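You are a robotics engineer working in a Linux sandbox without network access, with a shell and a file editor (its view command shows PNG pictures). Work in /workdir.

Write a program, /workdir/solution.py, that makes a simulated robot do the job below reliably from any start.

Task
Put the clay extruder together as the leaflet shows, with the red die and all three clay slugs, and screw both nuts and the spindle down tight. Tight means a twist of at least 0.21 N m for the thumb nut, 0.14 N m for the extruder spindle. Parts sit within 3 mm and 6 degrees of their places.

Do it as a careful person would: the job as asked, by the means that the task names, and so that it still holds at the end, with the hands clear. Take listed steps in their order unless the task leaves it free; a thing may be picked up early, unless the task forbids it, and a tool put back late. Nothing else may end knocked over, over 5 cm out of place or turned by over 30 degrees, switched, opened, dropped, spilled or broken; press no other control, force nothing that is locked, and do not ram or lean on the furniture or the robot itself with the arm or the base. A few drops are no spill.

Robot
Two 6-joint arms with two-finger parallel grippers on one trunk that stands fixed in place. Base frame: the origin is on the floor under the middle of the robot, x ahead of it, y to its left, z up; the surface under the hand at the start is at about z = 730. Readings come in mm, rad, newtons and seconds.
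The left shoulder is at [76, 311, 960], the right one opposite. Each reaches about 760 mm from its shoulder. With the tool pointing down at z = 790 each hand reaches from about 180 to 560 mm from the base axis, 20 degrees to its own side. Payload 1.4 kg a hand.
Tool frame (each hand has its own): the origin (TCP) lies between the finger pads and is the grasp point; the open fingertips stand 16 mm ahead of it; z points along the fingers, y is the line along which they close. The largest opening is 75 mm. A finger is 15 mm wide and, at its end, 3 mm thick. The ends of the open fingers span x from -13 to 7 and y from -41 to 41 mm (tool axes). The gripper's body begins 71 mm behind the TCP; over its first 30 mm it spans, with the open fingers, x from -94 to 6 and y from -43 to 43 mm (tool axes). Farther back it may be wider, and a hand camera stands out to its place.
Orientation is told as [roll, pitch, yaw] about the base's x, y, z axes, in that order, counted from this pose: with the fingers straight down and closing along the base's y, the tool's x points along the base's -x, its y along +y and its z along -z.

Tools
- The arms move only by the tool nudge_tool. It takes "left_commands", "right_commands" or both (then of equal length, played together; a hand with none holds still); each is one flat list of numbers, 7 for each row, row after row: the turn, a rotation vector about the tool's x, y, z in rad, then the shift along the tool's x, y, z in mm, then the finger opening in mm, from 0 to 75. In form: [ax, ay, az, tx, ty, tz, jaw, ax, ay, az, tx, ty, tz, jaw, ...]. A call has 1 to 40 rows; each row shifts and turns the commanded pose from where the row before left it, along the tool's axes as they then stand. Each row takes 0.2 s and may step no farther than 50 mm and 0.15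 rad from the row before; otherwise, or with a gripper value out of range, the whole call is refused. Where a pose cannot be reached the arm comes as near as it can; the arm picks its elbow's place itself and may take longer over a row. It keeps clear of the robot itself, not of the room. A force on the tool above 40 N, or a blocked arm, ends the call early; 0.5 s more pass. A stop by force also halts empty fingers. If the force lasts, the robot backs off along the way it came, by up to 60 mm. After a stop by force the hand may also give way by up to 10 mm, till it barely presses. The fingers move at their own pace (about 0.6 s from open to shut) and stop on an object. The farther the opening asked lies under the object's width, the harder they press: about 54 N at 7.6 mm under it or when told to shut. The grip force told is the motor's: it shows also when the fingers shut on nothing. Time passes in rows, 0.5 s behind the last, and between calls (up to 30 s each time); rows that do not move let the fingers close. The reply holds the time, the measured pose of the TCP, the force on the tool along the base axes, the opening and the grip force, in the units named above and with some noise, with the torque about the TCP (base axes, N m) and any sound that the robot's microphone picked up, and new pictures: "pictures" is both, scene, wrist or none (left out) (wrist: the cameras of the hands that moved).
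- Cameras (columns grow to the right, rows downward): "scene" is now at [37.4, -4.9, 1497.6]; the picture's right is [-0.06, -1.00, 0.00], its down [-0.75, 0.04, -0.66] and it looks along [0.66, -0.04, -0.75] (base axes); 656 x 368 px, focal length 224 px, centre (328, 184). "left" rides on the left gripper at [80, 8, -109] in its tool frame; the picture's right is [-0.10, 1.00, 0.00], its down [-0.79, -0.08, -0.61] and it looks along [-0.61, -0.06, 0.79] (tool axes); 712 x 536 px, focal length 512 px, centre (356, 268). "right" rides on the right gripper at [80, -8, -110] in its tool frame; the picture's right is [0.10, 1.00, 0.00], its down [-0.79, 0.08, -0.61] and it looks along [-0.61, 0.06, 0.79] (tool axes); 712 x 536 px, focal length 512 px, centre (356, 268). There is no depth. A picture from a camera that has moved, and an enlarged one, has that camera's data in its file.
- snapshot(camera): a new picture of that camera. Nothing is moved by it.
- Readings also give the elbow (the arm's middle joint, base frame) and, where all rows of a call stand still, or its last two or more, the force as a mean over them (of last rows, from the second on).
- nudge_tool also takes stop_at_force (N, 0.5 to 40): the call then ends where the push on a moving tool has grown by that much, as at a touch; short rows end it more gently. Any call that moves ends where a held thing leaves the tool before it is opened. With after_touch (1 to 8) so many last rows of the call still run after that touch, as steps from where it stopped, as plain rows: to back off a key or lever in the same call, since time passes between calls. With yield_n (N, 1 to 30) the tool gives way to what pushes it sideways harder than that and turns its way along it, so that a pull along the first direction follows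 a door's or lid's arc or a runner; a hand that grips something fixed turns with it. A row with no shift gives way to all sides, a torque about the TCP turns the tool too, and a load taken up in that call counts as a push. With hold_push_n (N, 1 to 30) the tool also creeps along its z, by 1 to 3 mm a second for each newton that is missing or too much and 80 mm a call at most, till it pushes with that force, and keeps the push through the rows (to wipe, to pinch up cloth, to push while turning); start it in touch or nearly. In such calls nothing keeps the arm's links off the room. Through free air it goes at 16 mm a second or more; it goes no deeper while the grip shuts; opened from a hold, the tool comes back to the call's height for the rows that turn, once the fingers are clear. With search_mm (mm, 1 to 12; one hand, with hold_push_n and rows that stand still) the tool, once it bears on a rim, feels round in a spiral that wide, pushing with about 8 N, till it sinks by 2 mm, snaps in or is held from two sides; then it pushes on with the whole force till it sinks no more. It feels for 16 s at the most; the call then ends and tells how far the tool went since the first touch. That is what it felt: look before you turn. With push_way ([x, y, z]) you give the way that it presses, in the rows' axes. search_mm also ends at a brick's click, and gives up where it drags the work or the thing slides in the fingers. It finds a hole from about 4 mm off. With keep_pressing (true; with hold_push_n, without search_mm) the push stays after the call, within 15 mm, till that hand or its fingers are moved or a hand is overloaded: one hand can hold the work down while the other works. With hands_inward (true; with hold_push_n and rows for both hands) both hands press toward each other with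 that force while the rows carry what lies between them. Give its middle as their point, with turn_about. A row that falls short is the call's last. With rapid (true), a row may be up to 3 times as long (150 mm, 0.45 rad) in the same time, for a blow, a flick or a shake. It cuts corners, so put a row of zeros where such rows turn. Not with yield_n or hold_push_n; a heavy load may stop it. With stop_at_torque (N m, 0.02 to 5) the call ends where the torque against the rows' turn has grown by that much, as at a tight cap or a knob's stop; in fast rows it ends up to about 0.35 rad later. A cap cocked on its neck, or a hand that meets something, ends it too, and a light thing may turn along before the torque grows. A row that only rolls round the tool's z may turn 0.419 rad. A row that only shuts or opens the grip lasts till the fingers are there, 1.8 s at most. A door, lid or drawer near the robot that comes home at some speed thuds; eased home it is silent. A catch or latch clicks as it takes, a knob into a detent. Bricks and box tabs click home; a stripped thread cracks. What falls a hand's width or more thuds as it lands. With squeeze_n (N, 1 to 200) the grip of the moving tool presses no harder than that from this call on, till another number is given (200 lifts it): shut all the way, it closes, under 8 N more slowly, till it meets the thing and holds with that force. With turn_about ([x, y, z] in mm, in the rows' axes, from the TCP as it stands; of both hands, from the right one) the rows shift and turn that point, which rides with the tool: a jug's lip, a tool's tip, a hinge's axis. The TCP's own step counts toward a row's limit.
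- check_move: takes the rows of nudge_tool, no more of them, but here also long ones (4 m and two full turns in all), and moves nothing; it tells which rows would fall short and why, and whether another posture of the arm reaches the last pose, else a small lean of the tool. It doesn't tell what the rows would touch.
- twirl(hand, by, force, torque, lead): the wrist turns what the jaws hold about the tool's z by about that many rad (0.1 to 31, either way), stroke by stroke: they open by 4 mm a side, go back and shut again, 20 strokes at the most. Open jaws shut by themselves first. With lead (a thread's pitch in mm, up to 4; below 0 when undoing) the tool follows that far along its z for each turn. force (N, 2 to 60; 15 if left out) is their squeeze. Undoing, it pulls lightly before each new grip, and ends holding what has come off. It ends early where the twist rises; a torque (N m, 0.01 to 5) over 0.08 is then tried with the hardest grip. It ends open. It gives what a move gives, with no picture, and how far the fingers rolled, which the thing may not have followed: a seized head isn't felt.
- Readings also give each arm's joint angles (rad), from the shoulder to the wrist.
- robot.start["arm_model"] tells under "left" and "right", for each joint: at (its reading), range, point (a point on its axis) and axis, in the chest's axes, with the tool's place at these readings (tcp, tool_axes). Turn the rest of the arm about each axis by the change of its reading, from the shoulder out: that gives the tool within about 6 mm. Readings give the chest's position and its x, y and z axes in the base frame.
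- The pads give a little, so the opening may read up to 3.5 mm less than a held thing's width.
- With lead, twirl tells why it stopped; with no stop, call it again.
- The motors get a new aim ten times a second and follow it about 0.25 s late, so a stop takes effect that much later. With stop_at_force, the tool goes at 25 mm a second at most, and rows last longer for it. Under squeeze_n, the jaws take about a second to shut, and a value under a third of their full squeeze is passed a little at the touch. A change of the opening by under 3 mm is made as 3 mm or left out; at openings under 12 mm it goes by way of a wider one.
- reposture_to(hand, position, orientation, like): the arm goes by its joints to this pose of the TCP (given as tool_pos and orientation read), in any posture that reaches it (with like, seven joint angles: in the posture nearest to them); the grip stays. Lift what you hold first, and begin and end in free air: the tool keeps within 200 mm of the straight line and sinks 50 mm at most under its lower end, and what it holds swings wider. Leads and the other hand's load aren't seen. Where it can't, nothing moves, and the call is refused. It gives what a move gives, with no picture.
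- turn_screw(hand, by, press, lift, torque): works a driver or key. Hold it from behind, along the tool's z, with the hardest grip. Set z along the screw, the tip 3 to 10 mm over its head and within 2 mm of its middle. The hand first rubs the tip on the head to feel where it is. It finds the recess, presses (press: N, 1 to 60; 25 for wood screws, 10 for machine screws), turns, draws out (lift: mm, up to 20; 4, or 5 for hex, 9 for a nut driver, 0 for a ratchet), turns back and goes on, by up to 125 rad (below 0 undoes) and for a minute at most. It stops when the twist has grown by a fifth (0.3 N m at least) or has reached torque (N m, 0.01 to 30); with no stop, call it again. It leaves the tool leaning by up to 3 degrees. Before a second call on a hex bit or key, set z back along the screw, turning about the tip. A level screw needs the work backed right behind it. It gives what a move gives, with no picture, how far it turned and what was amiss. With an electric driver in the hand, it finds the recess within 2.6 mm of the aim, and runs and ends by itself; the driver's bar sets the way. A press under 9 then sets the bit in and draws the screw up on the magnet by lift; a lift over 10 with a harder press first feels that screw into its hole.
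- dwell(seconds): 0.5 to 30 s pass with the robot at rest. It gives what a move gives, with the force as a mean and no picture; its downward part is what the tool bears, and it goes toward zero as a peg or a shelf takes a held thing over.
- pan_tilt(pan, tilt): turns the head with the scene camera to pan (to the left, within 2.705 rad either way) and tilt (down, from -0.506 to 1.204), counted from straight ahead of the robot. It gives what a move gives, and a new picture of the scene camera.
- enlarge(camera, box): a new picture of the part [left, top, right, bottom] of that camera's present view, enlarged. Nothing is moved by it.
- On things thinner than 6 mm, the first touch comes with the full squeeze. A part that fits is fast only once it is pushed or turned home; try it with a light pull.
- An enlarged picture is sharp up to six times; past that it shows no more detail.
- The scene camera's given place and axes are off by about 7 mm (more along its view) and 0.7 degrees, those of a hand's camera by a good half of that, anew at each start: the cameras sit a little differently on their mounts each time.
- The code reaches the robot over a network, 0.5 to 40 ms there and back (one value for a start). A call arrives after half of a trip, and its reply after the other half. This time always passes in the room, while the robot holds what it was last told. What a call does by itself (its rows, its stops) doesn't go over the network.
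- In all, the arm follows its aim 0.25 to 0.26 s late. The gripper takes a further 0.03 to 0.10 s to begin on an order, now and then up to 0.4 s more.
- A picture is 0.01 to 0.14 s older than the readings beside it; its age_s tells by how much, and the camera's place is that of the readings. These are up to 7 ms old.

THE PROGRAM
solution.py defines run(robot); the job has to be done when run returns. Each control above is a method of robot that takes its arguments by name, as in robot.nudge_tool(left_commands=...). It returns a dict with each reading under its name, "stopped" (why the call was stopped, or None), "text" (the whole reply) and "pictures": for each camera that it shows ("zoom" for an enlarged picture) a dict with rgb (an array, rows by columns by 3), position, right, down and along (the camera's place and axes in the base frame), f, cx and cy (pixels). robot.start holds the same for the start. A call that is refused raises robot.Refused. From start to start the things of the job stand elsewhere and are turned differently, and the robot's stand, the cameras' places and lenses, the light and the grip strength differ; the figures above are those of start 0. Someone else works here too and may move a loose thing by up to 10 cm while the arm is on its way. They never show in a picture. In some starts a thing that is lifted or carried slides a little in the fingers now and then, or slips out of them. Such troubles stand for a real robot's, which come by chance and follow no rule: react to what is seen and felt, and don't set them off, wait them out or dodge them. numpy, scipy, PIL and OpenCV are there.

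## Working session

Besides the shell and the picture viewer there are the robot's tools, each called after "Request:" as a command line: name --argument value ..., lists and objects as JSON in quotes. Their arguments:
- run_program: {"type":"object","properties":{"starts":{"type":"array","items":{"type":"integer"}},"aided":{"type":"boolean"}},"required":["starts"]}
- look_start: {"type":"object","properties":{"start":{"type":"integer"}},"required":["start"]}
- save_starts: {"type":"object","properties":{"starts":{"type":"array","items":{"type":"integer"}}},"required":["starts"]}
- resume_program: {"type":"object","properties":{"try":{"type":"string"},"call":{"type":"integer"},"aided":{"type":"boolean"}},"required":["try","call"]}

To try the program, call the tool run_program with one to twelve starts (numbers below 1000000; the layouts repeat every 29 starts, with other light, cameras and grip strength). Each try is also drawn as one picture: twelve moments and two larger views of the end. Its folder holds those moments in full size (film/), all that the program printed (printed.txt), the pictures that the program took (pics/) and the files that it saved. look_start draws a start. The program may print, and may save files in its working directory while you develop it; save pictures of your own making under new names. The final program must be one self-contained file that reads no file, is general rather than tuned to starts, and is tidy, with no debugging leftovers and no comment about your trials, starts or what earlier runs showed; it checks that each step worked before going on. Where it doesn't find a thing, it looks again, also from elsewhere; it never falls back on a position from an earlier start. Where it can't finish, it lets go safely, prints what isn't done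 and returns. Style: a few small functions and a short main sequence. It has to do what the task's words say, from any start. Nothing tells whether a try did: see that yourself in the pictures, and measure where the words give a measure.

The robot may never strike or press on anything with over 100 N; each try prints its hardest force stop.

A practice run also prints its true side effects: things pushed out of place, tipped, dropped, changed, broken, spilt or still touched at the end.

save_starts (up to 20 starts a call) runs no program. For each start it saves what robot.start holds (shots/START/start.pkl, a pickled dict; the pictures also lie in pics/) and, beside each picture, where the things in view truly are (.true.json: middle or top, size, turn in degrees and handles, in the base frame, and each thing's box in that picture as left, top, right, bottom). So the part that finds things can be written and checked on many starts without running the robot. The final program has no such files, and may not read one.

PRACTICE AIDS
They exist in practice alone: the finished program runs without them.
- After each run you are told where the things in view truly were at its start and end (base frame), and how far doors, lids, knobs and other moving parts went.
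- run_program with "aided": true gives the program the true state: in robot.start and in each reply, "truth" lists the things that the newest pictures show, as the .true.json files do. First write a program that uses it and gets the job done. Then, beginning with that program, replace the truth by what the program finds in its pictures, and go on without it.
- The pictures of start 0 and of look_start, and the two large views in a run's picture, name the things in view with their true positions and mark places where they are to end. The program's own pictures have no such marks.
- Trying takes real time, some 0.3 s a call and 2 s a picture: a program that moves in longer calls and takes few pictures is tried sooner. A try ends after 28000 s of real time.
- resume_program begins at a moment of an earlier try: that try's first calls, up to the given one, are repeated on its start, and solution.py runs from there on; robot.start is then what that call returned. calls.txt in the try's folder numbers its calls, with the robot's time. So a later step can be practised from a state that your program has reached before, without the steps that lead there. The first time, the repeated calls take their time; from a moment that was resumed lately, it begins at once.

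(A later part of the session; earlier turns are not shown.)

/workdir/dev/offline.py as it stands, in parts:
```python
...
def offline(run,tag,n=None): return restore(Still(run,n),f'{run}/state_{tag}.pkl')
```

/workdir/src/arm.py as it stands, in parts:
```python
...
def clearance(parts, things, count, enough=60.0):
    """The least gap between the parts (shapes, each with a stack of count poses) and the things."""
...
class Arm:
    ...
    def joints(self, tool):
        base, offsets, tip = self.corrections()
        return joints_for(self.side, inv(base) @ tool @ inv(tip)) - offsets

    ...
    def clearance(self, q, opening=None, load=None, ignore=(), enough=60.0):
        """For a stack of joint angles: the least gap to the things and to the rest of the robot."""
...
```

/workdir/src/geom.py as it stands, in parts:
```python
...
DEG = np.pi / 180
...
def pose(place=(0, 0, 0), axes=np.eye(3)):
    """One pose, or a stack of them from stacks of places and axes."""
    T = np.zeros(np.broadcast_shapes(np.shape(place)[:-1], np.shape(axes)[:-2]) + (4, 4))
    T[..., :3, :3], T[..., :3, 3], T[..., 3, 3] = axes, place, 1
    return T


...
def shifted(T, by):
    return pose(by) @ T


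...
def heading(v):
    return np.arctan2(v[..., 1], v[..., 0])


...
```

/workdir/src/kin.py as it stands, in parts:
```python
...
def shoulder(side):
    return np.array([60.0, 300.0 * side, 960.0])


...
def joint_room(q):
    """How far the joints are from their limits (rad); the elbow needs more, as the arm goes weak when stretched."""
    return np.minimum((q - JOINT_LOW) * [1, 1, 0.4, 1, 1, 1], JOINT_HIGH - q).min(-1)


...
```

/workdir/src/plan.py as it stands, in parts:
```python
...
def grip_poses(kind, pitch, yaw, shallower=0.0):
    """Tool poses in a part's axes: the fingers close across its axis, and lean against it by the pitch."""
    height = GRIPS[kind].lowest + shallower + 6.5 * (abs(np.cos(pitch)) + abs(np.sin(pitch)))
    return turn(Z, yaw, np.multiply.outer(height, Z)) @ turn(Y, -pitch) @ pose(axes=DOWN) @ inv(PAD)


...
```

```bash
cd /workdir && cat src/plan.py src/job.py src/screw.py
```

```text
from calib import *


# ---------------------------------------------------------------- choosing grips

Grip = collections.namedtuple("Grip", "width lowest squeeze")  # lowest: the fingertips' height over the part's foot
GRIPS = {"die": Grip(46, 5.5, 30), "barrel": Grip(55, 58, 40), "slug": Grip(38, 8, 6), "piston": Grip(22, 11, 30),
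         "yoke": Grip(30, 2.5, 40), "nut": Grip(29, 4, 30), "spindle": Grip(45, 84, 200)}
PAD = pose((0, 0, 9))  # the middle of the fingertips' pads
PITCHES = np.r_[-90:-40:10, -40:-20:5, -20:40:10, 40:60:5, 60:101:10] * DEG
BACKS = ((0, 4), (12, 7), (30, 10), (55, 12), (85, 12), (120, 12))  # mm back from a grip, and the gap wanted there
Way = collections.namedtuple("Way", "merit grip back")


def grip_poses(kind, pitch, yaw, shallower=0.0):
    """Tool poses in a part's axes: the fingers close across its axis, and lean against it by the pitch."""
    height = GRIPS[kind].lowest + shallower + 6.5 * (abs(np.cos(pitch)) + abs(np.sin(pitch)))
    return turn(Z, yaw, np.multiply.outer(height, Z)) @ turn(Y, -pitch) @ pose(axes=DOWN) @ inv(PAD)


def grip_table(kind):
    """All grips of a part. Those of one row differ only by a turn that the part doesn't mind."""
    pitch, shallower = (v.reshape(-1, 1) for v in np.meshgrid(PITCHES, [0, 2.5]))
    return grip_poses(kind, pitch, np.arange(0, 360, 180 if kind == "yoke" else 10) * DEG, shallower)


def backed(tool, distance):
    return tool @ pose((0, 0, -distance))


def ways_out(arm, tools, opening, least, ignore=(), limit=0.2):
    """For each tool pose: how easily (0 to 1) the open hand backs out of it, and how far it must go to be clear."""
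    merit, back, live = np.ones(len(tools)), np.zeros(len(tools)), np.arange(len(tools))
    for distance, wanted in BACKS:
        q = arm.joints(backed(tools[live], distance))
        merit[live] = np.minimum(merit[live], joint_room(q) / 0.2)
        live, q = live[merit[live] > limit], q[merit[live] > limit]
        if not len(live):
            break
        gaps = arm.clearance(q, opening, ignore=ignore, enough=18.0)
        merit[live], back[live] = np.minimum(merit[live], gaps / wanted), distance
        live = live[(merit[live] > limit) & ((gaps < 18) | (distance < least))]
    merit[live] = 0
    return np.where(merit > limit, merit, 0), back


def best_ways(arm, kind, place, grips, opening, least, ignore=(), hover=0.0):
    """For each row of grips, the best one for a part at this place."""
    tools = (place @ grips).reshape(-1, 4, 4)
    merit, back = ways_out(arm, tools, opening, least, ignore)
    if hover:
        good = np.flatnonzero(merit)
        above, further = ways_out(arm, shifted(tools[good], hover * Z), GRIPS[kind].width, least, ignore)
        merit[good], back[good] = np.minimum(merit[good], above), np.maximum(back[good], further)
    ease = 0.1 * np.minimum(joint_room(arm.joints(tools)), 0.8) - 0.03 * abs(arm.joints(tools)[:, 5])
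    merit, back = (merit + (merit > 0) * ease).reshape(grips.shape[:2]), back.reshape(grips.shape[:2])
    return [Way(merit[row, i], grips[row, i], back[row, i]) for row, i in enumerate(merit.argmax(1))]
from plan import *


# ---------------------------------------------------------------- handling a part

def refit(world, views, group, spread, least=0.4):
    """Corrects the poses of a rigid group of things, if the pictures bear it out."""
    found = fit(views, group, spread, [t for t in world.things if t not in group])
    log('  refit', group[0].kind, round(found.score, 2), gap(pose(group[0].middle), found.move @ pose(group[0].middle)) / [1, 1, 1, DEG, DEG, DEG])
    if found.score >= least:
        for thing in group:
            thing.pose = found.move @ thing.pose
    return found.score >= least


def choose(world, part, goal, hover):
    """The arm and the ways to take a part and to put it at the goal with one and the same grip."""
    grips, width, choices = grip_table(part.kind), GRIPS[part.kind].width, []
    for arm in world.arms:
        puts = best_ways(arm, part.kind, goal, grips, width + 4, 30, [part, arm.other], hover)
        rows = [row for row, put in enumerate(puts) if put.merit]
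        takes = best_ways(arm, part.kind, part.pose, grips[rows], width + 14, 55, [arm.other]) if rows else []
        choices += [(min(take.merit, puts[row].merit) + 0.2 * (take.merit + puts[row].merit) - 0.15 * (row >= len(PITCHES)), arm, take, puts[row])
                    for row, take in zip(rows, takes) if take.merit]
    return max(choices, key=lambda c: c[0]) if choices else None


def see_load(arm, view):
    """Corrects where the load sits in the fingers."""
    held = arm.load.at(arm.tool @ arm.load.pose)
    pad = apply(arm.tool @ PAD, np.zeros(3))
    axes = arm.tool[:3, :3]
    found = fit([view], [held], spread_of([2.5, 0.5, 2.5], [0.7, 4, 0.7], axes), arm.world.things, pivot=pad)
    log('  load', round(found.score, 2), gap(pose(pad), found.move @ pose(pad)) @ np.kron(np.eye(2), axes) / [1, 1, 1, DEG, DEG, DEG])
    if found.score < 0.35:
        raise Trouble(f"the {held.kind} isn't in the fingers as it should be")
    arm.load.pose = inv(arm.tool) @ found.move @ held.pose


def take(arm, part, way):
    world, grip = arm.world, GRIPS[part.kind]
    arm.set_jaw(grip.width + 14)
    arm.travel(arm.joints(backed(part.pose @ way.grip, way.back)))
    if not refit(world, [arm.view(part.points, 20)], [part], spread_of([4, 4, 2], [1.5, 1.5, 2 if part.kind == "yoke" else 0.01], part.pose[:3, :3])):
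        raise Trouble(f"the {part.kind} isn't where it was")
    tool = part.pose @ way.grip
    arm.glide(backed(tool, 10))
    log('  miss', gap(arm.tool, backed(tool, 10))[:3])
    arm.glide(tool, 4)
    log('  miss', gap(arm.tool, tool)[:3])
    arm.settle(tool)
    log('  miss', gap(arm.tool, tool)[:3])
    before = arm.tool
    arm.set_jaw(0, squeeze_n=grip.squeeze)
    log('  moved', gap(before, arm.tool)[:3], arm.opening)
    if abs(arm.opening - grip.width) > 4:
        raise Trouble(f"the fingers didn't close on the {part.kind}")
    world.things.remove(part)
    arm.load = Thing(part.kind, inv(arm.tool) @ part.pose, resting=False)
    arm.load.pose[1, 3] -= apply(arm.load.pose, inv(part.pose)[:3] @ (tool @ PAD)[:, 3])[1]
    arm.glide(shifted(arm.tool, 30 * Z), 6)
    see_load(arm, arm.view(arm.held.points))


def tool_for(arm, goal, like):
    """The tool pose that holds the load at the goal, turned about the goal's axis to be nearest the given one."""
    held = inv(goal) @ like @ arm.load.pose
    if arm.load.kind == "yoke":
        angle = np.pi * (held[0, 0] < 0)
    else:
        angle = np.arctan2(held[1, 0] - held[0, 1], held[0, 0] + held[1, 1])
    return goal @ turn(Z, angle) @ inv(arm.load.pose)


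def mounted(world):
    return [world.one("stand")] + [t for t in world.things if not t.resting]


def near_points(things, place, radius):
    points = np.concatenate([t.points for t in things])
    return points[norm(points - place) < radius]


def telling(sight, things, others, direction, place, radius):
    """How well the edges that a camera sees near a place show a shift in this direction."""
    points, tangents, weights = visible_edges(sight, things, others)
    across = unit(np.cross(tangents, points - sight.eye)) @ direction
    return (weights * across ** 2 * (norm(points - place) < radius)).sum()


def watch(arm, seat):
    """Sends the free hand to where its camera best sees what the holding hand's camera can't: the depth."""
    world, free, held = arm.world, arm.other, arm.held
    group, loose = mounted(world), [t for t in world.things if t.resting and t.kind not in ("stand", "board", "table")]
    depth = unit(held.middle - arm.camera_at(arm.q)[:3, 3])
    if free.jaw < OPEN:
        free.set_jaw(OPEN)
    choices = viewpoints(free, (held.middle + seat[:3, 3]) / 2, 200, 380, 35)
    lines = free.camera_at(choices)[:, :3, 3] - held.middle
    promise = norm(np.cross(unit(lines), depth)) - norm(lines) / 1000 - norm((choices - free.q) * TRAVEL) / 4000

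    def worth(i):
        sight = free.sight(choices[i])
        seen = min(telling(sight, [held], group + loose, depth, held.middle, 80), telling(sight, group, loose + [held], depth, seat[:3, 3], 70))
        return promise[i] + np.log(min(seen, 80) + 0.1)

    if len(choices):
        best = max(np.argsort(-promise)[:120:3], key=worth)
        log('  watch', len(choices), promise[best], np.exp(worth(best) - promise[best]), lines[best])
        free.travel(choices[best], margin=30)


def anchored_view(arm, points, others, leave_out=None):
    """A close picture, with its camera's pose corrected by the stand. None if the stand doesn't show where it should."""
    group, view = [t for t in mounted(arm.world) if t is not leave_out], arm.view(points)
    others = others + [t for t in arm.world.things if t not in group]
    found = fit([view], group, spread_of(2, 0.4), others, pivot=points.mean(0))
    log('  anchor', arm.name, round(found.score, 2), gap(pose(points.mean(0)), found.move @ pose(points.mean(0))) / [1, 1, 1, DEG, DEG, DEG])
    view.move(inv(found.move))
    return view if found.score > 0.45 else None


def sight_load(arm, seat):
    """Where the load truly is, as both hands' cameras see it against the stand."""
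    world, held = arm.world, arm.held
    points = np.r_[held.points, near_points(mounted(world), seat[:3, 3], 70)]
    own, second = (anchored_view(a, points, [held]) for a in (arm, arm.other))
    if not own:
        raise Trouble("the stand isn't where it was")
    tool = own.pose @ inv(arm.mount)
    pad, held = (tool @ PAD)[:3, 3], arm.load.at(tool @ arm.load.pose)
    found = fit([v for v in (own, second) if v], [held], spread_of([2, 0.7, 2], [0.7, 3, 0.7], tool[:3, :3]), world.things, pivot=pad)
    log('  load', round(found.score, 2), gap(pose(pad), found.move @ pose(pad)) @ np.kron(np.eye(2), tool[:3, :3]) / [1, 1, 1, DEG, DEG, DEG])
    if found.score < 0.4:
        raise Trouble(f"the {held.kind} isn't in the fingers as it should be")
    arm.load.pose = inv(tool) @ found.move @ held.pose
    return found.move @ held.pose


def twin(kind, goal, like):
    """The goal, turned about its axis as the part allows, to be nearest the given pose."""
    T = inv(goal) @ like
    return goal @ turn(Z, np.pi * (T[0, 0] < 0) if kind == "yoke" else np.arctan2(T[1, 0] - T[0, 1], T[0, 0] + T[1, 1]))


def bring(arm, seat, way, hover):
    """Brings the load over its seat. Gives the tool pose at which it will sit there."""
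    tool = tool_for(arm, seat, seat @ way.grip)
    arm.travel(arm.joints(backed(shifted(tool, hover * Z), way.back)))
    see_load(arm, arm.view(arm.held.points))
    arm.glide(shifted(tool_for(arm, seat, tool), hover * Z), 8)
    watch(arm, seat)
    for _ in range(3):
        seen = sight_load(arm, seat)
        log('  truth', true_of(arm.world, arm.load.kind, seen[:3, 3]), apply(seen, arm.load.shape.middle), tilt(seen) / DEG)
        tool = twin(arm.load.kind, seat, seen) @ inv(seen) @ arm.tool
        miss = gap(arm.tool, shifted(tool, hover * Z))
        if norm(miss[:2]) < 3 and norm(miss[3:]) < 2 * DEG:
            break
        arm.glide(shifted(tool, hover * Z), 4)
    return tool


def lower(arm, tool, hover, lead_in, press=4.0):
    """Goes down in short steps. Tells how far over its place the load came to rest."""
    for height in np.linspace(hover, lead_in, int((hover - lead_in) / 2.5) + 2)[1:]:
        arm.glide(shifted(tool, height * Z), 3)
        log('  lower', height, gap(tool, arm.tool) / [1, 1, 1, DEG, DEG, DEG], arm.reading("wrist_force"))
    for _ in range(3):
        if norm(gap(tool, arm.tool)[:2]) > 0.7:
            arm.glide(shifted(tool, lead_in * Z), 3)
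            log('  lower', gap(tool, arm.tool) / [1, 1, 1, DEG, DEG, DEG], arm.reading("wrist_force"))
    arm.glide(shifted(tool, -press * Z), 1.5)
    log('  lower', gap(tool, arm.tool) / [1, 1, 1, DEG, DEG, DEG], arm.reading("wrist_force"))
    return gap(tool, arm.tool)[2]


def let_go(arm, back):
    part = arm.load.at(arm.tool @ arm.load.pose)
    here = arm.tool
    arm.set_jaw(arm.opening + 5)
    log('  opened', gap(here, arm.tool)[:3])
    arm.load = None
    arm.world.things.append(part)
    arm.glide(backed(here, back), 6)
    return part
from job import *


# ---------------------------------------------------------------- screwing a part down

Thread = collections.namedtuple("Thread", "lead length torque")  # mm a turn, mm from first bite to tight, N m to stop at
THREADS = {"nut": Thread(1.25, 7.5, 0.4), "spindle": Thread(2.0, 9.0, 0.3)}
STROKE_GAP = 13  # how much wider than the knob the fingers open between strokes


class Arc:
    """The hand's way round a knob, with the arm's errors along it."""

    def __init__(self, arm, part, pitch, yaws, entry):
        self.arm, self.part, self.pitch, self.yaws, self.entry = arm, part, pitch, yaws, entry
        self.errors = np.zeros((3, 6))

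    def tools(self, index=slice(None), drop=0.0):
        place, share = shifted(self.part.pose, -drop * Z), np.linspace(0, 2, len(self.yaws))
        errors = np.column_stack([np.interp(share, range(3), column) for column in self.errors.T])
        return (motion(errors, place[:3, 3]) @ place @ grip_poses(self.part.kind, self.pitch, self.yaws))[index]

    @property
    def here(self):
        return np.argmin(norm(gap(self.tools(), self.arm.tool)[:, 3:]))

    def sweep(self, end, drop=0.0, stride=2, **options):
        index = np.linspace(self.here, end, abs(end - self.here) // stride + 2).round().astype(int)[1:]
        return self.arm.drive(self.arm.joints(self.tools(index, drop)), touching=True, **options)

    def error_here(self):
        """Looks at the arm's error at this posture, and at how far down the part has come."""
        world, part = self.arm.world, self.part
        view = anchored_view(self.arm, np.r_[part.points, near_points(mounted(world), part.pose[:3, 3], 90)], [], leave_out=part)
        found = view and fit([view], [part], spread_of([0.7, 0.7, 1.5], [1, 1, 20 * (part.kind == "spindle")]), [t for t in world.things if t is not part])
        if not view or found.score < 0.35:
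            raise Trouble(f"the {part.kind} isn't on its thread")
        log('  part', round(found.score, 2), gap(part.pose, found.move @ part.pose) / [1, 1, 1, DEG, DEG, DEG], part.middle, true_of(world, part.kind, part.middle), true_of(world, 'stand', part.middle))
        part.pose = shifted(part.pose, 0.5 * (apply(found.move, part.middle) - part.middle)[2] * Z)
        return gap(part.pose, self.arm.camera_at(self.arm.q) @ inv(view.pose) @ part.pose)


def longest_arc(world, part):
    """The arm, pitch and range of headings (clockwise) that give the longest stroke."""
    opening, best = GRIPS[part.kind].width + STROKE_GAP, (0, None)
    for arm, pitch in itertools.product(world.arms, np.arange(20, 81, 10) * DEG):
        yaws = heading(part.middle - shoulder(arm.side)) - heading(part.pose[:3, 0]) + np.arange(128, -129, -4) * DEG
        tools, free = part.pose @ grip_poses(part.kind, pitch, yaws), np.ones(len(yaws), bool)
        for drop in (0, THREADS[part.kind].length):
            q = arm.joints(shifted(tools, -drop * Z))
            free &= joint_room(q) > 0.1
            free[free] = arm.clearance(q[free], opening, ignore=[part, arm.other], enough=10) > 3
        run = max(np.split(np.flatnonzero(free), np.flatnonzero(np.diff(np.flatnonzero(free)) > 1) + 1), key=len)
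        if len(run) - pitch * 3 > max(best[0], 8):
            merit, back = ways_out(arm, tools[run], opening, 30, [arm.other])
            if merit.any():
                best = len(run) - pitch * 3, Arc(arm, part, pitch, yaws[run], (merit.argmax(), back[merit.argmax()]))
    if not best[1]:
        raise Trouble(f"no hand can turn the {part.kind}")
    return best[1]


def screw_down(world, part):
    """Turns a part that sits on its thread, stroke by stroke, until it is tight."""
    arc, thread = longest_arc(world, part), THREADS[part.kind]
    arm, last, opening, (entry, back) = arc.arm, len(arc.yaws) - 1, GRIPS[part.kind].width + STROKE_GAP, arc.entry
    log('ARC', arm.name, arc.pitch / DEG, last * 4, arc.entry)
    park(arm.other)
    arm.set_jaw(opening)
    arm.travel(arm.joints(backed(arc.tools(entry), back)))
    arc.errors[:] = arc.error_here()
    arm.glide(arc.tools(entry), 6)
    for station in (2, 1):
        arc.sweep(station * last // 2)
        arc.errors[station] = arc.error_here()
    stops = 0
    for stroke in range(int(1.5 * thread.length / thread.lead * 90 / last) + 6):
        arc.sweep(0)
        change = arc.error_here() - arc.errors[0]
        arc.errors += change * (0.5 if stroke else np.eye(3, 1))
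        log('  errors', arc.errors[:, :3].ravel())
        arm.glide(arc.tools(0))
        arm.set_jaw(0, squeeze_n=200 if stops else 22)
        whole = arc.sweep(last, drop=1.5, stride=1 if stops else 2, stop_at_torque=thread.torque if stops else 0.2)
        turned = arc.yaws[0] - arc.yaws[arc.here]
        arm.set_jaw(opening)
        part.pose = shifted(part.pose, -thread.lead * turned / (2 * np.pi) * Z)
        log('  STROKE', stroke, whole, turned / DEG)
        stops = 0 if whole else stops + 1
        if stops > 2 and turned < 15 * DEG:
            break
    arc.sweep(entry)
    arm.glide(backed(arm.tool, back), 6)
    if stops < 3:
        raise Trouble(f"the {part.kind} doesn't come tight")
```

```bash
cd /workdir && cat dev/common.py dev/exp10.py dev/exp5.py tools/build.py tools/lg.sh tools/dv.py tools/mont.py; cat dev/offline.py dev/feas2.py
```

```text
from screw import *
import pickle, time, traceback
np.set_printoptions(suppress=True, precision=2, linewidth=200)
LOG = []
LOGF = open('log.txt', 'w') if __name__ != 'common' else None
def log(*a):
    print(*a, file=LOGF, flush=True)
class Proxy:
    def __init__(s, robot): s._r = robot; s.start = robot.start; s.Refused = robot.Refused; s.n = 0; s.truth = robot.start.get('truth')
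    def __getattr__(s, name):
        def f(**k):
            t = time.time(); r = getattr(s._r, name)(**k); s.n += 1
            LOG.append((name, k, {a: (b if a != 'pictures' else {c: {x: y for x, y in p.items() if x != 'rgb'} for c, p in b.items()}) for a, b in r.items()}))
            if r.get('truth'): s.truth = r['truth']
            h = 'left' if 'left_commands' in k or k.get('hand') == 'left' or k.get('camera') == 'left' else 'right'
            o = {a: (len(b) // 7 if 'commands' in a else b) for a, b in k.items()}
            extra = ' | '.join(l for l in r['text'].split('\n') if not l.startswith(('clock','left_','right_','chest','head pan','truth')) and 'joints allow' not in l)[:400]
            log(f"#{s.n} {name} {o} t={r.get('clock')} {r.get(h+'_tool_pos')} F{r.get(h+'_wrist_force')} M{r.get(h+'_wrist_torque')} o={r.get(h+'_opening')} g={r.get(h+'_finger_force')} {r.get('stopped')} {extra} [{time.time()-t:.1f}s]")
            return r
        return f
def truth_things(truth):
    out = []
    for t in truth:
        k = t['name'].split()[-1]
        if k not in SHAPES: continue
        T = turn(Z, t['yaw'] * DEG, t['centre']) @ pose((0, 0, -t['size'][2] / 2))
        th = Thing(k, T); th.tilt = t['tilt']; out.append(th)
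        if k == 'board': out.append(Thing('holder', T @ pose((287, -37, 12))))
    return out
def truth_world(w):
    w.things = truth_things(w.robot.truth + [t for t in w.robot.start['truth'] if not any(t['name'] == u['name'] and norm(np.subtract(t['centre'], u['centre'])) < 9 for u in w.robot.truth)]) + [Thing('table', pose((600, 0, 730)))]
    b = w.one('board').pose[:3, 3]
    w.things.append(Thing('leaflet', pose(b + [330, -100, 0])))
def mk(p, yaw=0, pitch=0, roll=0):
    return turn(Z, yaw * DEG, p) @ turn(Y, -pitch * DEG) @ turn(X, roll * DEG) @ pose(axes=DOWN)
def park(arm):
    if norm(arm.tool[:3, 3] - [270, 450 * arm.side, 1000]) > 15: arm.travel(arm.joints(mk([270, 450 * arm.side, 1000], 35 * arm.side)))
def show(T): return f"{T[:3,3]} z{T[:3,2]/DEG} yaw {heading(T[:3,0])/DEG:.1f}"
def run(robot):
    p = Proxy(robot)
    try: main(p)
    except Exception: print(traceback.format_exc()[-900:])
    pickle.dump(LOG, open('log.pkl', 'wb'))
def setup(robot, arms=(0, 1)):
    w = World(robot)
    for a in w.arms: park(a)
    v = w.head.view(); truth_world(w)
    cal = Calibration(w)
    for th in cal.anchors: cal.anchors[th] = (cal.anchors[th][0], spread_of([.3, .3, .1], [.05, .05, .3]))
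    log(cal.add(w.head.view(w.one('stand').points, 100)))
    for i in arms:
        t = time.process_time(); calibrate(cal, w.arms[i]); park(w.arms[i])
        log('cal', time.process_time() - t, w.arms[i].errors, norm(cal.misses(cal.x)))
    pickle.dump(([a.errors for a in w.arms], [a.mount for a in w.arms], w.head.errors), open('cal.pkl', 'wb'))
    return w
def checkpoint(w, tag):
    n = w.robot.n; lens = lambda o: dict(o.lens, rgb=o.lens['rgb'].shape)
    pickle.dump(([(a.errors, a.mount, a.jaw, a.load and (a.load.kind, a.load.pose)) for a in w.arms], w.head.errors,
                 [(t.kind, t.pose, t.resting, t.__dict__.get('tag')) for t in w.things], n, [lens(o) for o in (w.head, *w.arms)], [a.aim for a in w.arms]), open(f'state_{tag}.pkl', 'wb'))
    log('CHECKPOINT', tag, n)
def restore(robot, path):
    arms, head, things, n, *lens = pickle.load(open('/workdir/runs/' + path, 'rb'))
    first = robot.start; robot.n = n
    if lens: pics = {k: dict(l, rgb=np.zeros(l['rgb'], np.uint8)) for k, l in zip(('scene', 'left', 'right'), lens[0])}
    else: pics = pickle.load(open('/workdir/shots/%s/start.pkl' % path.split('start')[1].split('/')[0], 'rb'))['pictures']
    robot.start = dict(first, pictures=pics)
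    w = World(robot); robot.start = first; w.head.errors = head
    for a, (e, m, j, l) in zip(w.arms, arms): a.errors, a.mount, a.jaw, a.load = e, m, j, l and Thing(*l, resting=False)
    for a, aim in zip(w.arms, lens[1] if len(lens) > 1 else ()): a.aim = aim
    for k, T, r, tag in things: w.things.append(Thing(k, T, resting=r)); w.things[-1].tag = tag
    return w
def true_of(w, kind, near):
    c = [t for t in w.robot.truth or [] if t['name'].endswith(kind)]
    if c:
        t = min(c, key=lambda t: norm(np.subtract(t['centre'], near))); return t['centre'], t['yaw'], t['tilt']
def step(w, part, seat, hover, lead_in):
    kind = part.kind
    merit, arm, a, b = choose(w, part, seat, hover)
    log('STEP', kind, arm.name, merit, a.merit, b.merit, a.back, b.back, 'pitch', np.arctan2(-a.grip[2, 0], -a.grip[2, 2]) / DEG, show(part.pose @ a.grip))
    park(arm.other)
    take(arm, part, a); log('  truth', true_of(w, kind, arm.tool[:3, 3]), arm.held.middle, tilt(arm.held.pose) / DEG)
    checkpoint(w, f'{kind}_taken')
    tool = bring(arm, seat, b, hover)
    lower(arm, tool, hover, lead_in)
    seen = sight_load(arm, seat); log('  truth', true_of(w, kind, arm.tool[:3, 3]), apply(seen, arm.load.shape.middle), tilt(seen) / DEG)
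    arm.glide(shifted(arm.aimed, 2.5 * Z), touching=True)
    part = let_go(arm, b.back); part.pose = seat
    arm.view(part.points); log('  truth', true_of(w, kind, part.middle), part.middle)
    checkpoint(w, f'{kind}_on')
    screw_down(w, part)
    checkpoint(w, f'{kind}_done')
def main(robot):
    w = restore(robot, '022_start22/state_nut_stop.pkl'); st = w.one('stand'); arm = w.arms[1]
    arm.set_jaw(42); arm.glide(backed(arm.tool, 40)); w.things.append(Thing('nut', st.pose @ pose((56, 0, 174)), resting=False))
    step(w, [t for t in w.things if t.kind == 'nut' and t.resting][0], st.pose @ pose((-56, 0, 181.5)), 12, 4.5)
    sp = w.one('spindle'); R = np.array([[.68, .7, .2], [-.03, .3, -.95], [-.73, .65, .22]]); sp.pose = pose((343, -333, 745), rot(rotvec(R))) @ pose((0, 0, -50.5))
    step(w, sp, st.pose @ pose((0, 0, 165)), 25, 17)
def step(w, kind, x, z, hover, near=None, extra=3):
    st = w.one('stand'); seat = pose((x, 0, z))
    part = [t for t in w.things if t.kind == kind and t.resting]
    part = min(part, key=lambda t: norm(t.middle[:2] - near)) if near else part[0]
    merit, arm, a, b = choose(w, part, st.pose @ seat, hover)
    log('STEP', kind, arm.name, merit, a.merit, b.merit, a.back, b.back, 'pitch', np.arctan2(-a.grip[2, 0], -a.grip[2, 2]) / DEG, show(part.pose @ a.grip))
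    for o in w.arms:
        if o is not arm and o.tool[0, 3] > 300: park(o)
    take(arm, part, a); log('  truth', true_of(w, kind, arm.tool[:3, 3]), apply(arm.tool @ arm.load.pose, arm.load.shape.middle))
    tool = bring(arm, seat, b, hover); log('  truth', true_of(w, kind, arm.tool[:3, 3]), apply(arm.tool @ arm.load.pose, arm.load.shape.middle), st.pose[:3, 3])
    checkpoint(w, f'{kind}{x}_hover')
    lower(arm, tool, hover, extra)
    part = let_go(arm, max(b.back, 55))
    v = arm.view(); log('  truth', true_of(w, kind, st.middle), part.middle)
    if kind == 'slug': w.things.remove(part)
    else: part.pose = st.pose @ seat; refit(w, [v], [part], spread_of([1, 1, 3], [2, 2, .01]))
    checkpoint(w, f'{kind}{x}_done')
def main(robot):
    w = restore(robot, '014_start22/state_cal.pkl')
    step(w, 'die', 0, 52, 8, (514, 345))
    step(w, 'barrel', 0, 56, 16)
    for k in range(3): step(w, 'slug', 0, 134, 12, extra=0)
    step(w, 'piston', 0, 132, 14)
    step(w, 'yoke', 0, 159, 30)
import sys,re
"""build.py main.py [final]: concatenates the modules into solution.py"""
import os
order=['geom','kin','vision','arm','calib','survey','plan','job','screw']
out=[]
names=[f'/workdir/src/{n}.py' for n in order if os.path.exists(f'/workdir/src/{n}.py')]+sys.argv[1:]
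for n in names:
    s=re.sub(r'^from \w+ import \*\n','',open(n).read(),flags=re.M).strip('\n')
    out.append(s)
open('/workdir/solution.py','w').write('\n\n\n'.join(out)+'\n')
compile(open('/workdir/solution.py').read(),'solution.py','exec');print('built',sum(o.count('\n')+3 for o in out),'lines')
#!/bin/bash
# compact view of a run's log: lg.sh run [first line]
tail -n +${2:-1} /workdir/runs/$1/log.txt | grep -v -E "^#[0-9]+ (snapshot|enlarge)" | sed -E "s/nudge_tool \{'(l|r)[a-z]+_commands': /\1/; s/ None  ?\[.*//; s/, /,/g" | cut -c1-${3:-200}
import sys,json,glob,pickle,os,time
sys.path.insert(0,'/workdir/src')
from arm import *
np.set_printoptions(suppress=True,precision=2,linewidth=200)
class Fixed:
    errors=None
    def camera_at(s,T,e): return T
def mkview(rgb,T,f=512,blockers=()): return View(dict(rgb=rgb,f=f,cx=rgb.shape[1]/2,cy=rgb.shape[0]/2),Fixed(),T,list(blockers))
def loadpic(path):
    pic=json.load(open(path.replace('.png','.json')));pic['rgb']=cv2.imread(path)[...,::-1].copy();return pic
def draw(v,things,scale=1,others=(),im=None,col=None,gamma=1):
    if im is None: im=cv2.resize(((v.rgb[...,::-1]/255.)**gamma*255).astype(np.uint8),None,fx=scale,fy=scale,interpolation=cv2.INTER_CUBIC)
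    for t in things:
        p,d,w=visible_edges(v,[t],[o for o in list(things)+list(others) if o is not t])
        for q in (v.project(p)+.5)*scale-.5: cv2.circle(im,tuple(np.round(q*16).astype(int)),13,col or (0,255,0),-1,cv2.LINE_AA,4)
    return im
def tile(ims,cols,out='/tmp/m.png'):
    h=max(i.shape[0] for i in ims);w=max(i.shape[1] for i in ims);rows=(len(ims)+cols-1)//cols
    M=np.zeros((rows*h,cols*w,3),np.uint8)
    for k,i in enumerate(ims): M[k//cols*h:k//cols*h+i.shape[0],k%cols*w:k%cols*w+i.shape[1]]=i
    cv2.imwrite(out,M)
import sys,cv2,numpy as np
# mont.py out cols scale files...
out,cols,sc=sys.argv[1],int(sys.argv[2]),float(sys.argv[3])
ims=[cv2.imread(f) for f in sys.argv[4:]]
ims=[cv2.resize(i,None,fx=sc,fy=sc,interpolation=cv2.INTER_AREA if sc<1 else cv2.INTER_CUBIC) for i in ims]
h=max(i.shape[0] for i in ims);w=max(i.shape[1] for i in ims)
rows=(len(ims)+cols-1)//cols
M=np.zeros((rows*h,cols*w,3),np.uint8)
for k,(i,f) in enumerate(zip(ims,sys.argv[4:])):
    y,x=k//cols*h,k%cols*w
    M[y:y+i.shape[0],x:x+i.shape[1]]=i
    cv2.putText(M,f[-26:],(x+2,y+12),0,0.4,(0,255,255),1)
cv2.imwrite(out,M)
import sys,json,pickle,time,builtins;sys.path.insert(0,'/workdir/src');sys.path.insert(0,'/workdir/dev');sys.path.insert(0,'/workdir/tools')
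builtins.log=print
from common import *
class Still:
    def __init__(s,run,n=None):
        L=pickle.load(open(f'/workdir/runs/{run}/log.pkl','rb'));s.L=L
        s.start=[r for _,_,r in L[:n] if 'left_tool_pos' in r][-1]
def offline(run,tag,n=None): return restore(Still(run,n),f'{run}/state_{tag}.pkl')
import sys;sys.path.insert(0,'/workdir/dev')
from feas import *
P=np.array([-20,-10,0,10,20,30,40,50,60,70,80,90])
print(P)
for n in map(int,sys.argv[1:]):
    w=World(Fake(n));truth_world(w);st=w.one('stand');w.things=[t for t in w.things if t.kind in('stand','board','table','leaflet')]
    w.things+=[Thing(k,st.pose@pose((0,0,z))) for k,z in(('barrel',57),('yoke',159))]
    print('START',n,st.pose[:2,3],round(heading(st.pose[:3,0])/DEG))
    for kind,x,z in(('nut',56,180),('nut',-56,180),('spindle',0,160)):
        goal=st.pose@pose((x,0,z));out=f'  {kind:8s}'
        for a in w.arms:
            out+=' |'
            for p in P:
                yaw=np.arange(0,360,5)*DEG
                q=a.joints(goal@grip_poses(kind,p*DEG,yaw));ok=joint_room(q)>0.08
                if ok.any(): ok[ok]=a.clearance(q[ok],GRIPS[kind].width+8,enough=10)>3
                run=best=0
                for v in np.r_[ok,ok]: run=run+1 if v else 0;best=max(best,run)
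                out+=f'{min(best,72)*5:4d}'
        print(out)
        w.things.append(Thing(kind,st.pose@pose((x,0,z-7))))
```

```bash
cd /workdir && ls runs/025_start22 runs/025_start22/pics | tail -60; tail -c 2500 runs/025_start22/log.txt; ls shots/22 shots/22/pics
```

```text
573_zoom.json
573_zoom.png
579_zoom.json
579_zoom.png
586_zoom.json
586_zoom.png
592_zoom.json
592_zoom.png
598_zoom.json
598_zoom.png
604_zoom.json
604_zoom.png
610_zoom.json
610_zoom.png
617_zoom.json
617_zoom.png
623_zoom.json
623_zoom.png
629_zoom.json
629_zoom.png
635_zoom.json
635_zoom.png
641_zoom.json
641_zoom.png
648_zoom.json
648_zoom.png
654_zoom.json
654_zoom.png
660_zoom.json
660_zoom.png
666_zoom.json
666_zoom.png
672_zoom.json
672_zoom.png
679_zoom.json
679_zoom.png
685_zoom.json
685_zoom.png
691_zoom.json
691_zoom.png
697_zoom.json
697_zoom.png
703_zoom.json
703_zoom.png
709_zoom.json
709_zoom.png
716_zoom.json
716_zoom.png
722_zoom.json
722_zoom.png
732_zoom.json
732_zoom.png
738_zoom.json
738_zoom.png
740_zoom.json
740_zoom.png
744_zoom.json
744_zoom.png
745_zoom.json
745_zoom.png
 None FNone MNone o=None g=None None 2.24 times; it has an f, cx and cy of its own [1.1s]
  refit spindle 0.74 [-0.76 -1.48  0.03  0.64  0.18  0.2 ]
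#672 nudge_tool {'right_commands': 4} t=919.3 [350.4, -375.1, 772.7] F[0.1, 1.3, 0.7] M[0.0, -0.01, 0.01] o=58.9 g=0.0 None  [2.5s]
  miss [ 0.48 -1.24  0.47]
#673 nudge_tool {'right_commands': 3} t=920.4 [353.1, -375.5, 763.7] F[-1.2, -0.1, 0.6] M[0.03, 0.0, 0.0] o=58.9 g=0.0 None  [1.8s]
  miss [-0.75  0.91 -0.31]
#674 nudge_tool {'right_commands': 1} t=921.1 [352.5, -374.5, 763.1] F[1.1, -1.4, -0.3] M[0.0, -0.02, 0.0] o=58.9 g=0.1 None  [1.2s]
  miss [-0.13 -0.12  0.31]
#675 nudge_tool {'right_commands': 1, 'squeeze_n': 200} t=922.5 [352.2, -374.0, 762.9] F[0.1, -0.9, -0.8] M[0.05, 0.02, -0.02] o=44.9 g=57.2 None  [2.7s]
  moved [-0.3  0.5 -0.2] 44.9
#676 nudge_tool {'right_commands': 6} t=924.2 [352.4, -373.5, 791.8] F[0.6, -0.1, -2.4] M[-0.01, -0.03, -0.02] o=44.9 g=57.5 None  [4.2s]
#677 enlarge {'camera': 'right', 'box': [239, 0, 473, 333]} t=None None FNone MNone o=None g=None None 1.61 times; it has an f, cx and cy of its own [1.1s]
  load 0.72 [-0.39  0.12  0.33 -0.04  0.15  0.24]
  truth ([343.0, -332.0, 773.0], 145.0, 78) [ 342.48 -334.19  773.63] 77.96147796354832
CHECKPOINT spindle_taken 677
#678 nudge_tool {'right_commands': 33} t=931.8 [442.7, -63.6, 1029.3] F[0.2, 0.2, -0.2] M[-0.03, 0.03, 0.01] o=44.9 g=57.1 None  [17.1s]
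#679 enlarge {'camera': 'right', 'box': [239, 0, 473, 334]} t=None None FNone MNone o=None g=None None 1.60 times; it has an f, cx and cy of its own [1.1s]
  load 0.71 [-0.04 -0.13 -0.01  0.07 -0.23  0.01]
#680 nudge_tool {'right_commands': 4} t=933.4 [465.3, -41.8, 1023.3] F[-0.9, -1.1, -0.9] M[-0.03, 0.05, -0.03] o=44.9 g=57.3 None  [3.1s]
#681 nudge_tool {'left_commands': 1} t=934.3 [271.6, 449.3, 999.7] F[1.1, 0.1, 0.4] M[-0.03, -0.03, -0.01] o=74.8 g=0.0 None  [1.8s]
  watch 236 0.5985851562370319 80.10000000000002 [-154.01  197.8    18.26]
#682 nudge_tool {'left_commands': 18} t=939.6 [408.5, 68.1, 984.2] F[-1.3, -0.3, -1.0] M[0.01, 0.0, -0.03] o=74.8 g=0.1 None  [10.3s]
#683 enlarge {'camera': 'right', 'box': [0, 0, 638, 330]} t=None None FNone MNone o=None g=None None 1.12 times; it has an f, cx and cy of its own [1.2s]
  anchor right 0.0 [0. 0. 0. 0. 0. 0.]
#684 enlarge {'camera': 'left', 'box': [203, 0, 459, 388]} t=None None FNone MNone o=None g=None None 1.38 times; it has an f, cx and cy of its own [0.9s]
  anchor left 0.78 [-0.07 -1.56 -0.86 -0.26 -0.24 -0.65]
shots/22:
pics
start.pkl

shots/22/pics:
000_left.json
000_left.png
000_left.true.json
000_right.json
000_right.png
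000_right.true.json
000_scene.json
000_scene.png
000_scene.true.json
```

```bash
cd /workdir && python tools/mont.py /tmp/m.png 2 0.9 runs/025_start22/pics/744_zoom.png runs/025_start22/pics/745_zoom.png runs/025_start22/pics/738_zoom.png shots/22/pics/000_scene.png
```

```text
(no output)
```

View /tmp/m.png

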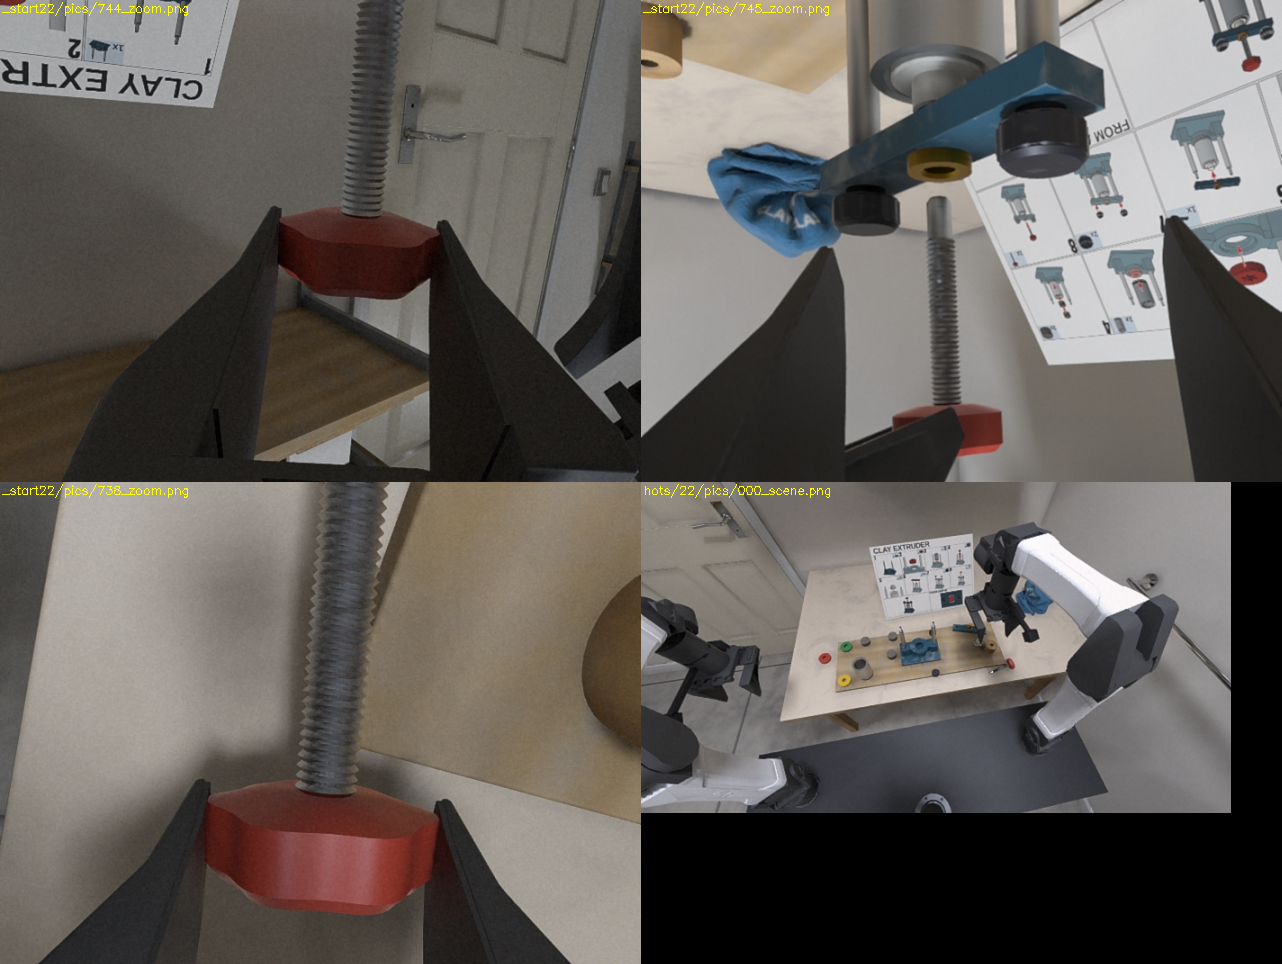

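```bash
cd /workdir && cat > /tmp/a.py <<'E'
import sys;sys.path.insert(0,'/workdir/dev')
from offline import *
import builtins,common
w=offline('025_start22','nut_on',410-377)
part=w.things[-1];print(part.kind,part.pose[:3,3],[t.kind for t in w.things])
for arm in w.arms:
  for pitch in np.arange(20,81,10)*DEG:
    yaws = heading(part.middle - shoulder(arm.side)) - heading(part.pose[:3, 0]) + np.arange(128, -129, -4) * DEG
    tools=part.pose @ grip_poses(part.kind, pitch, yaws)
    s=''
    q=arm.joints(shifted(tools,-7.5*Z));r=joint_room(q);c=arm.clearance(q,42,ignore=[part,arm.other],enough=10)
    q0=arm.joints(tools);r=np.minimum(r,joint_room(q0))
    s=''.join('.' if a<0.1 else str(int(np.clip(b,0,9))) for a,b in zip(r,c))
    print(arm.name[0],round(pitch/DEG),s)
E
OMP_NUM_THREADS=1 python /tmp/a.py; grep -n "ARC" runs/02*/log.txt
```

```text
nut [470.   21.  923.5] ['stand', 'spindle', 'die', 'die', 'board', 'holder', 'table', 'leaflet', 'die', 'barrel', 'piston', 'yoke', 'nut', 'nut']
l 20 ...................33333333333333454434456677....................
l 30 ...............3333333333333333333433345566777877................
l 40 ..............3333333333333333333333345566777777777..............
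l 50 ..............3333333333333333333333445566777777777..............
l 60 ..............3333333333333333333333344556677777776..............
l 70 ..............3333333333333333333333334455667777766..............
l 80 ..............3333333333333333333333333445667777766..............
r 20 .................................................................
r 30 ..................78777665543333333333333333333..................
r 40 ................777777776655433333333333333333333................
r 50 ...............77777777766554433333333333333333333...............
r 60 ..............6677777776655433333333333333333333333..............
r 70 ..............5641000246554433443333333333333333333..............
r 80 ..............1200000002111333333333333333333333333..............
runs/025_start22/log.txt:63:ARC left 50.0 56 (np.int64(6), np.float64(55.0))
```

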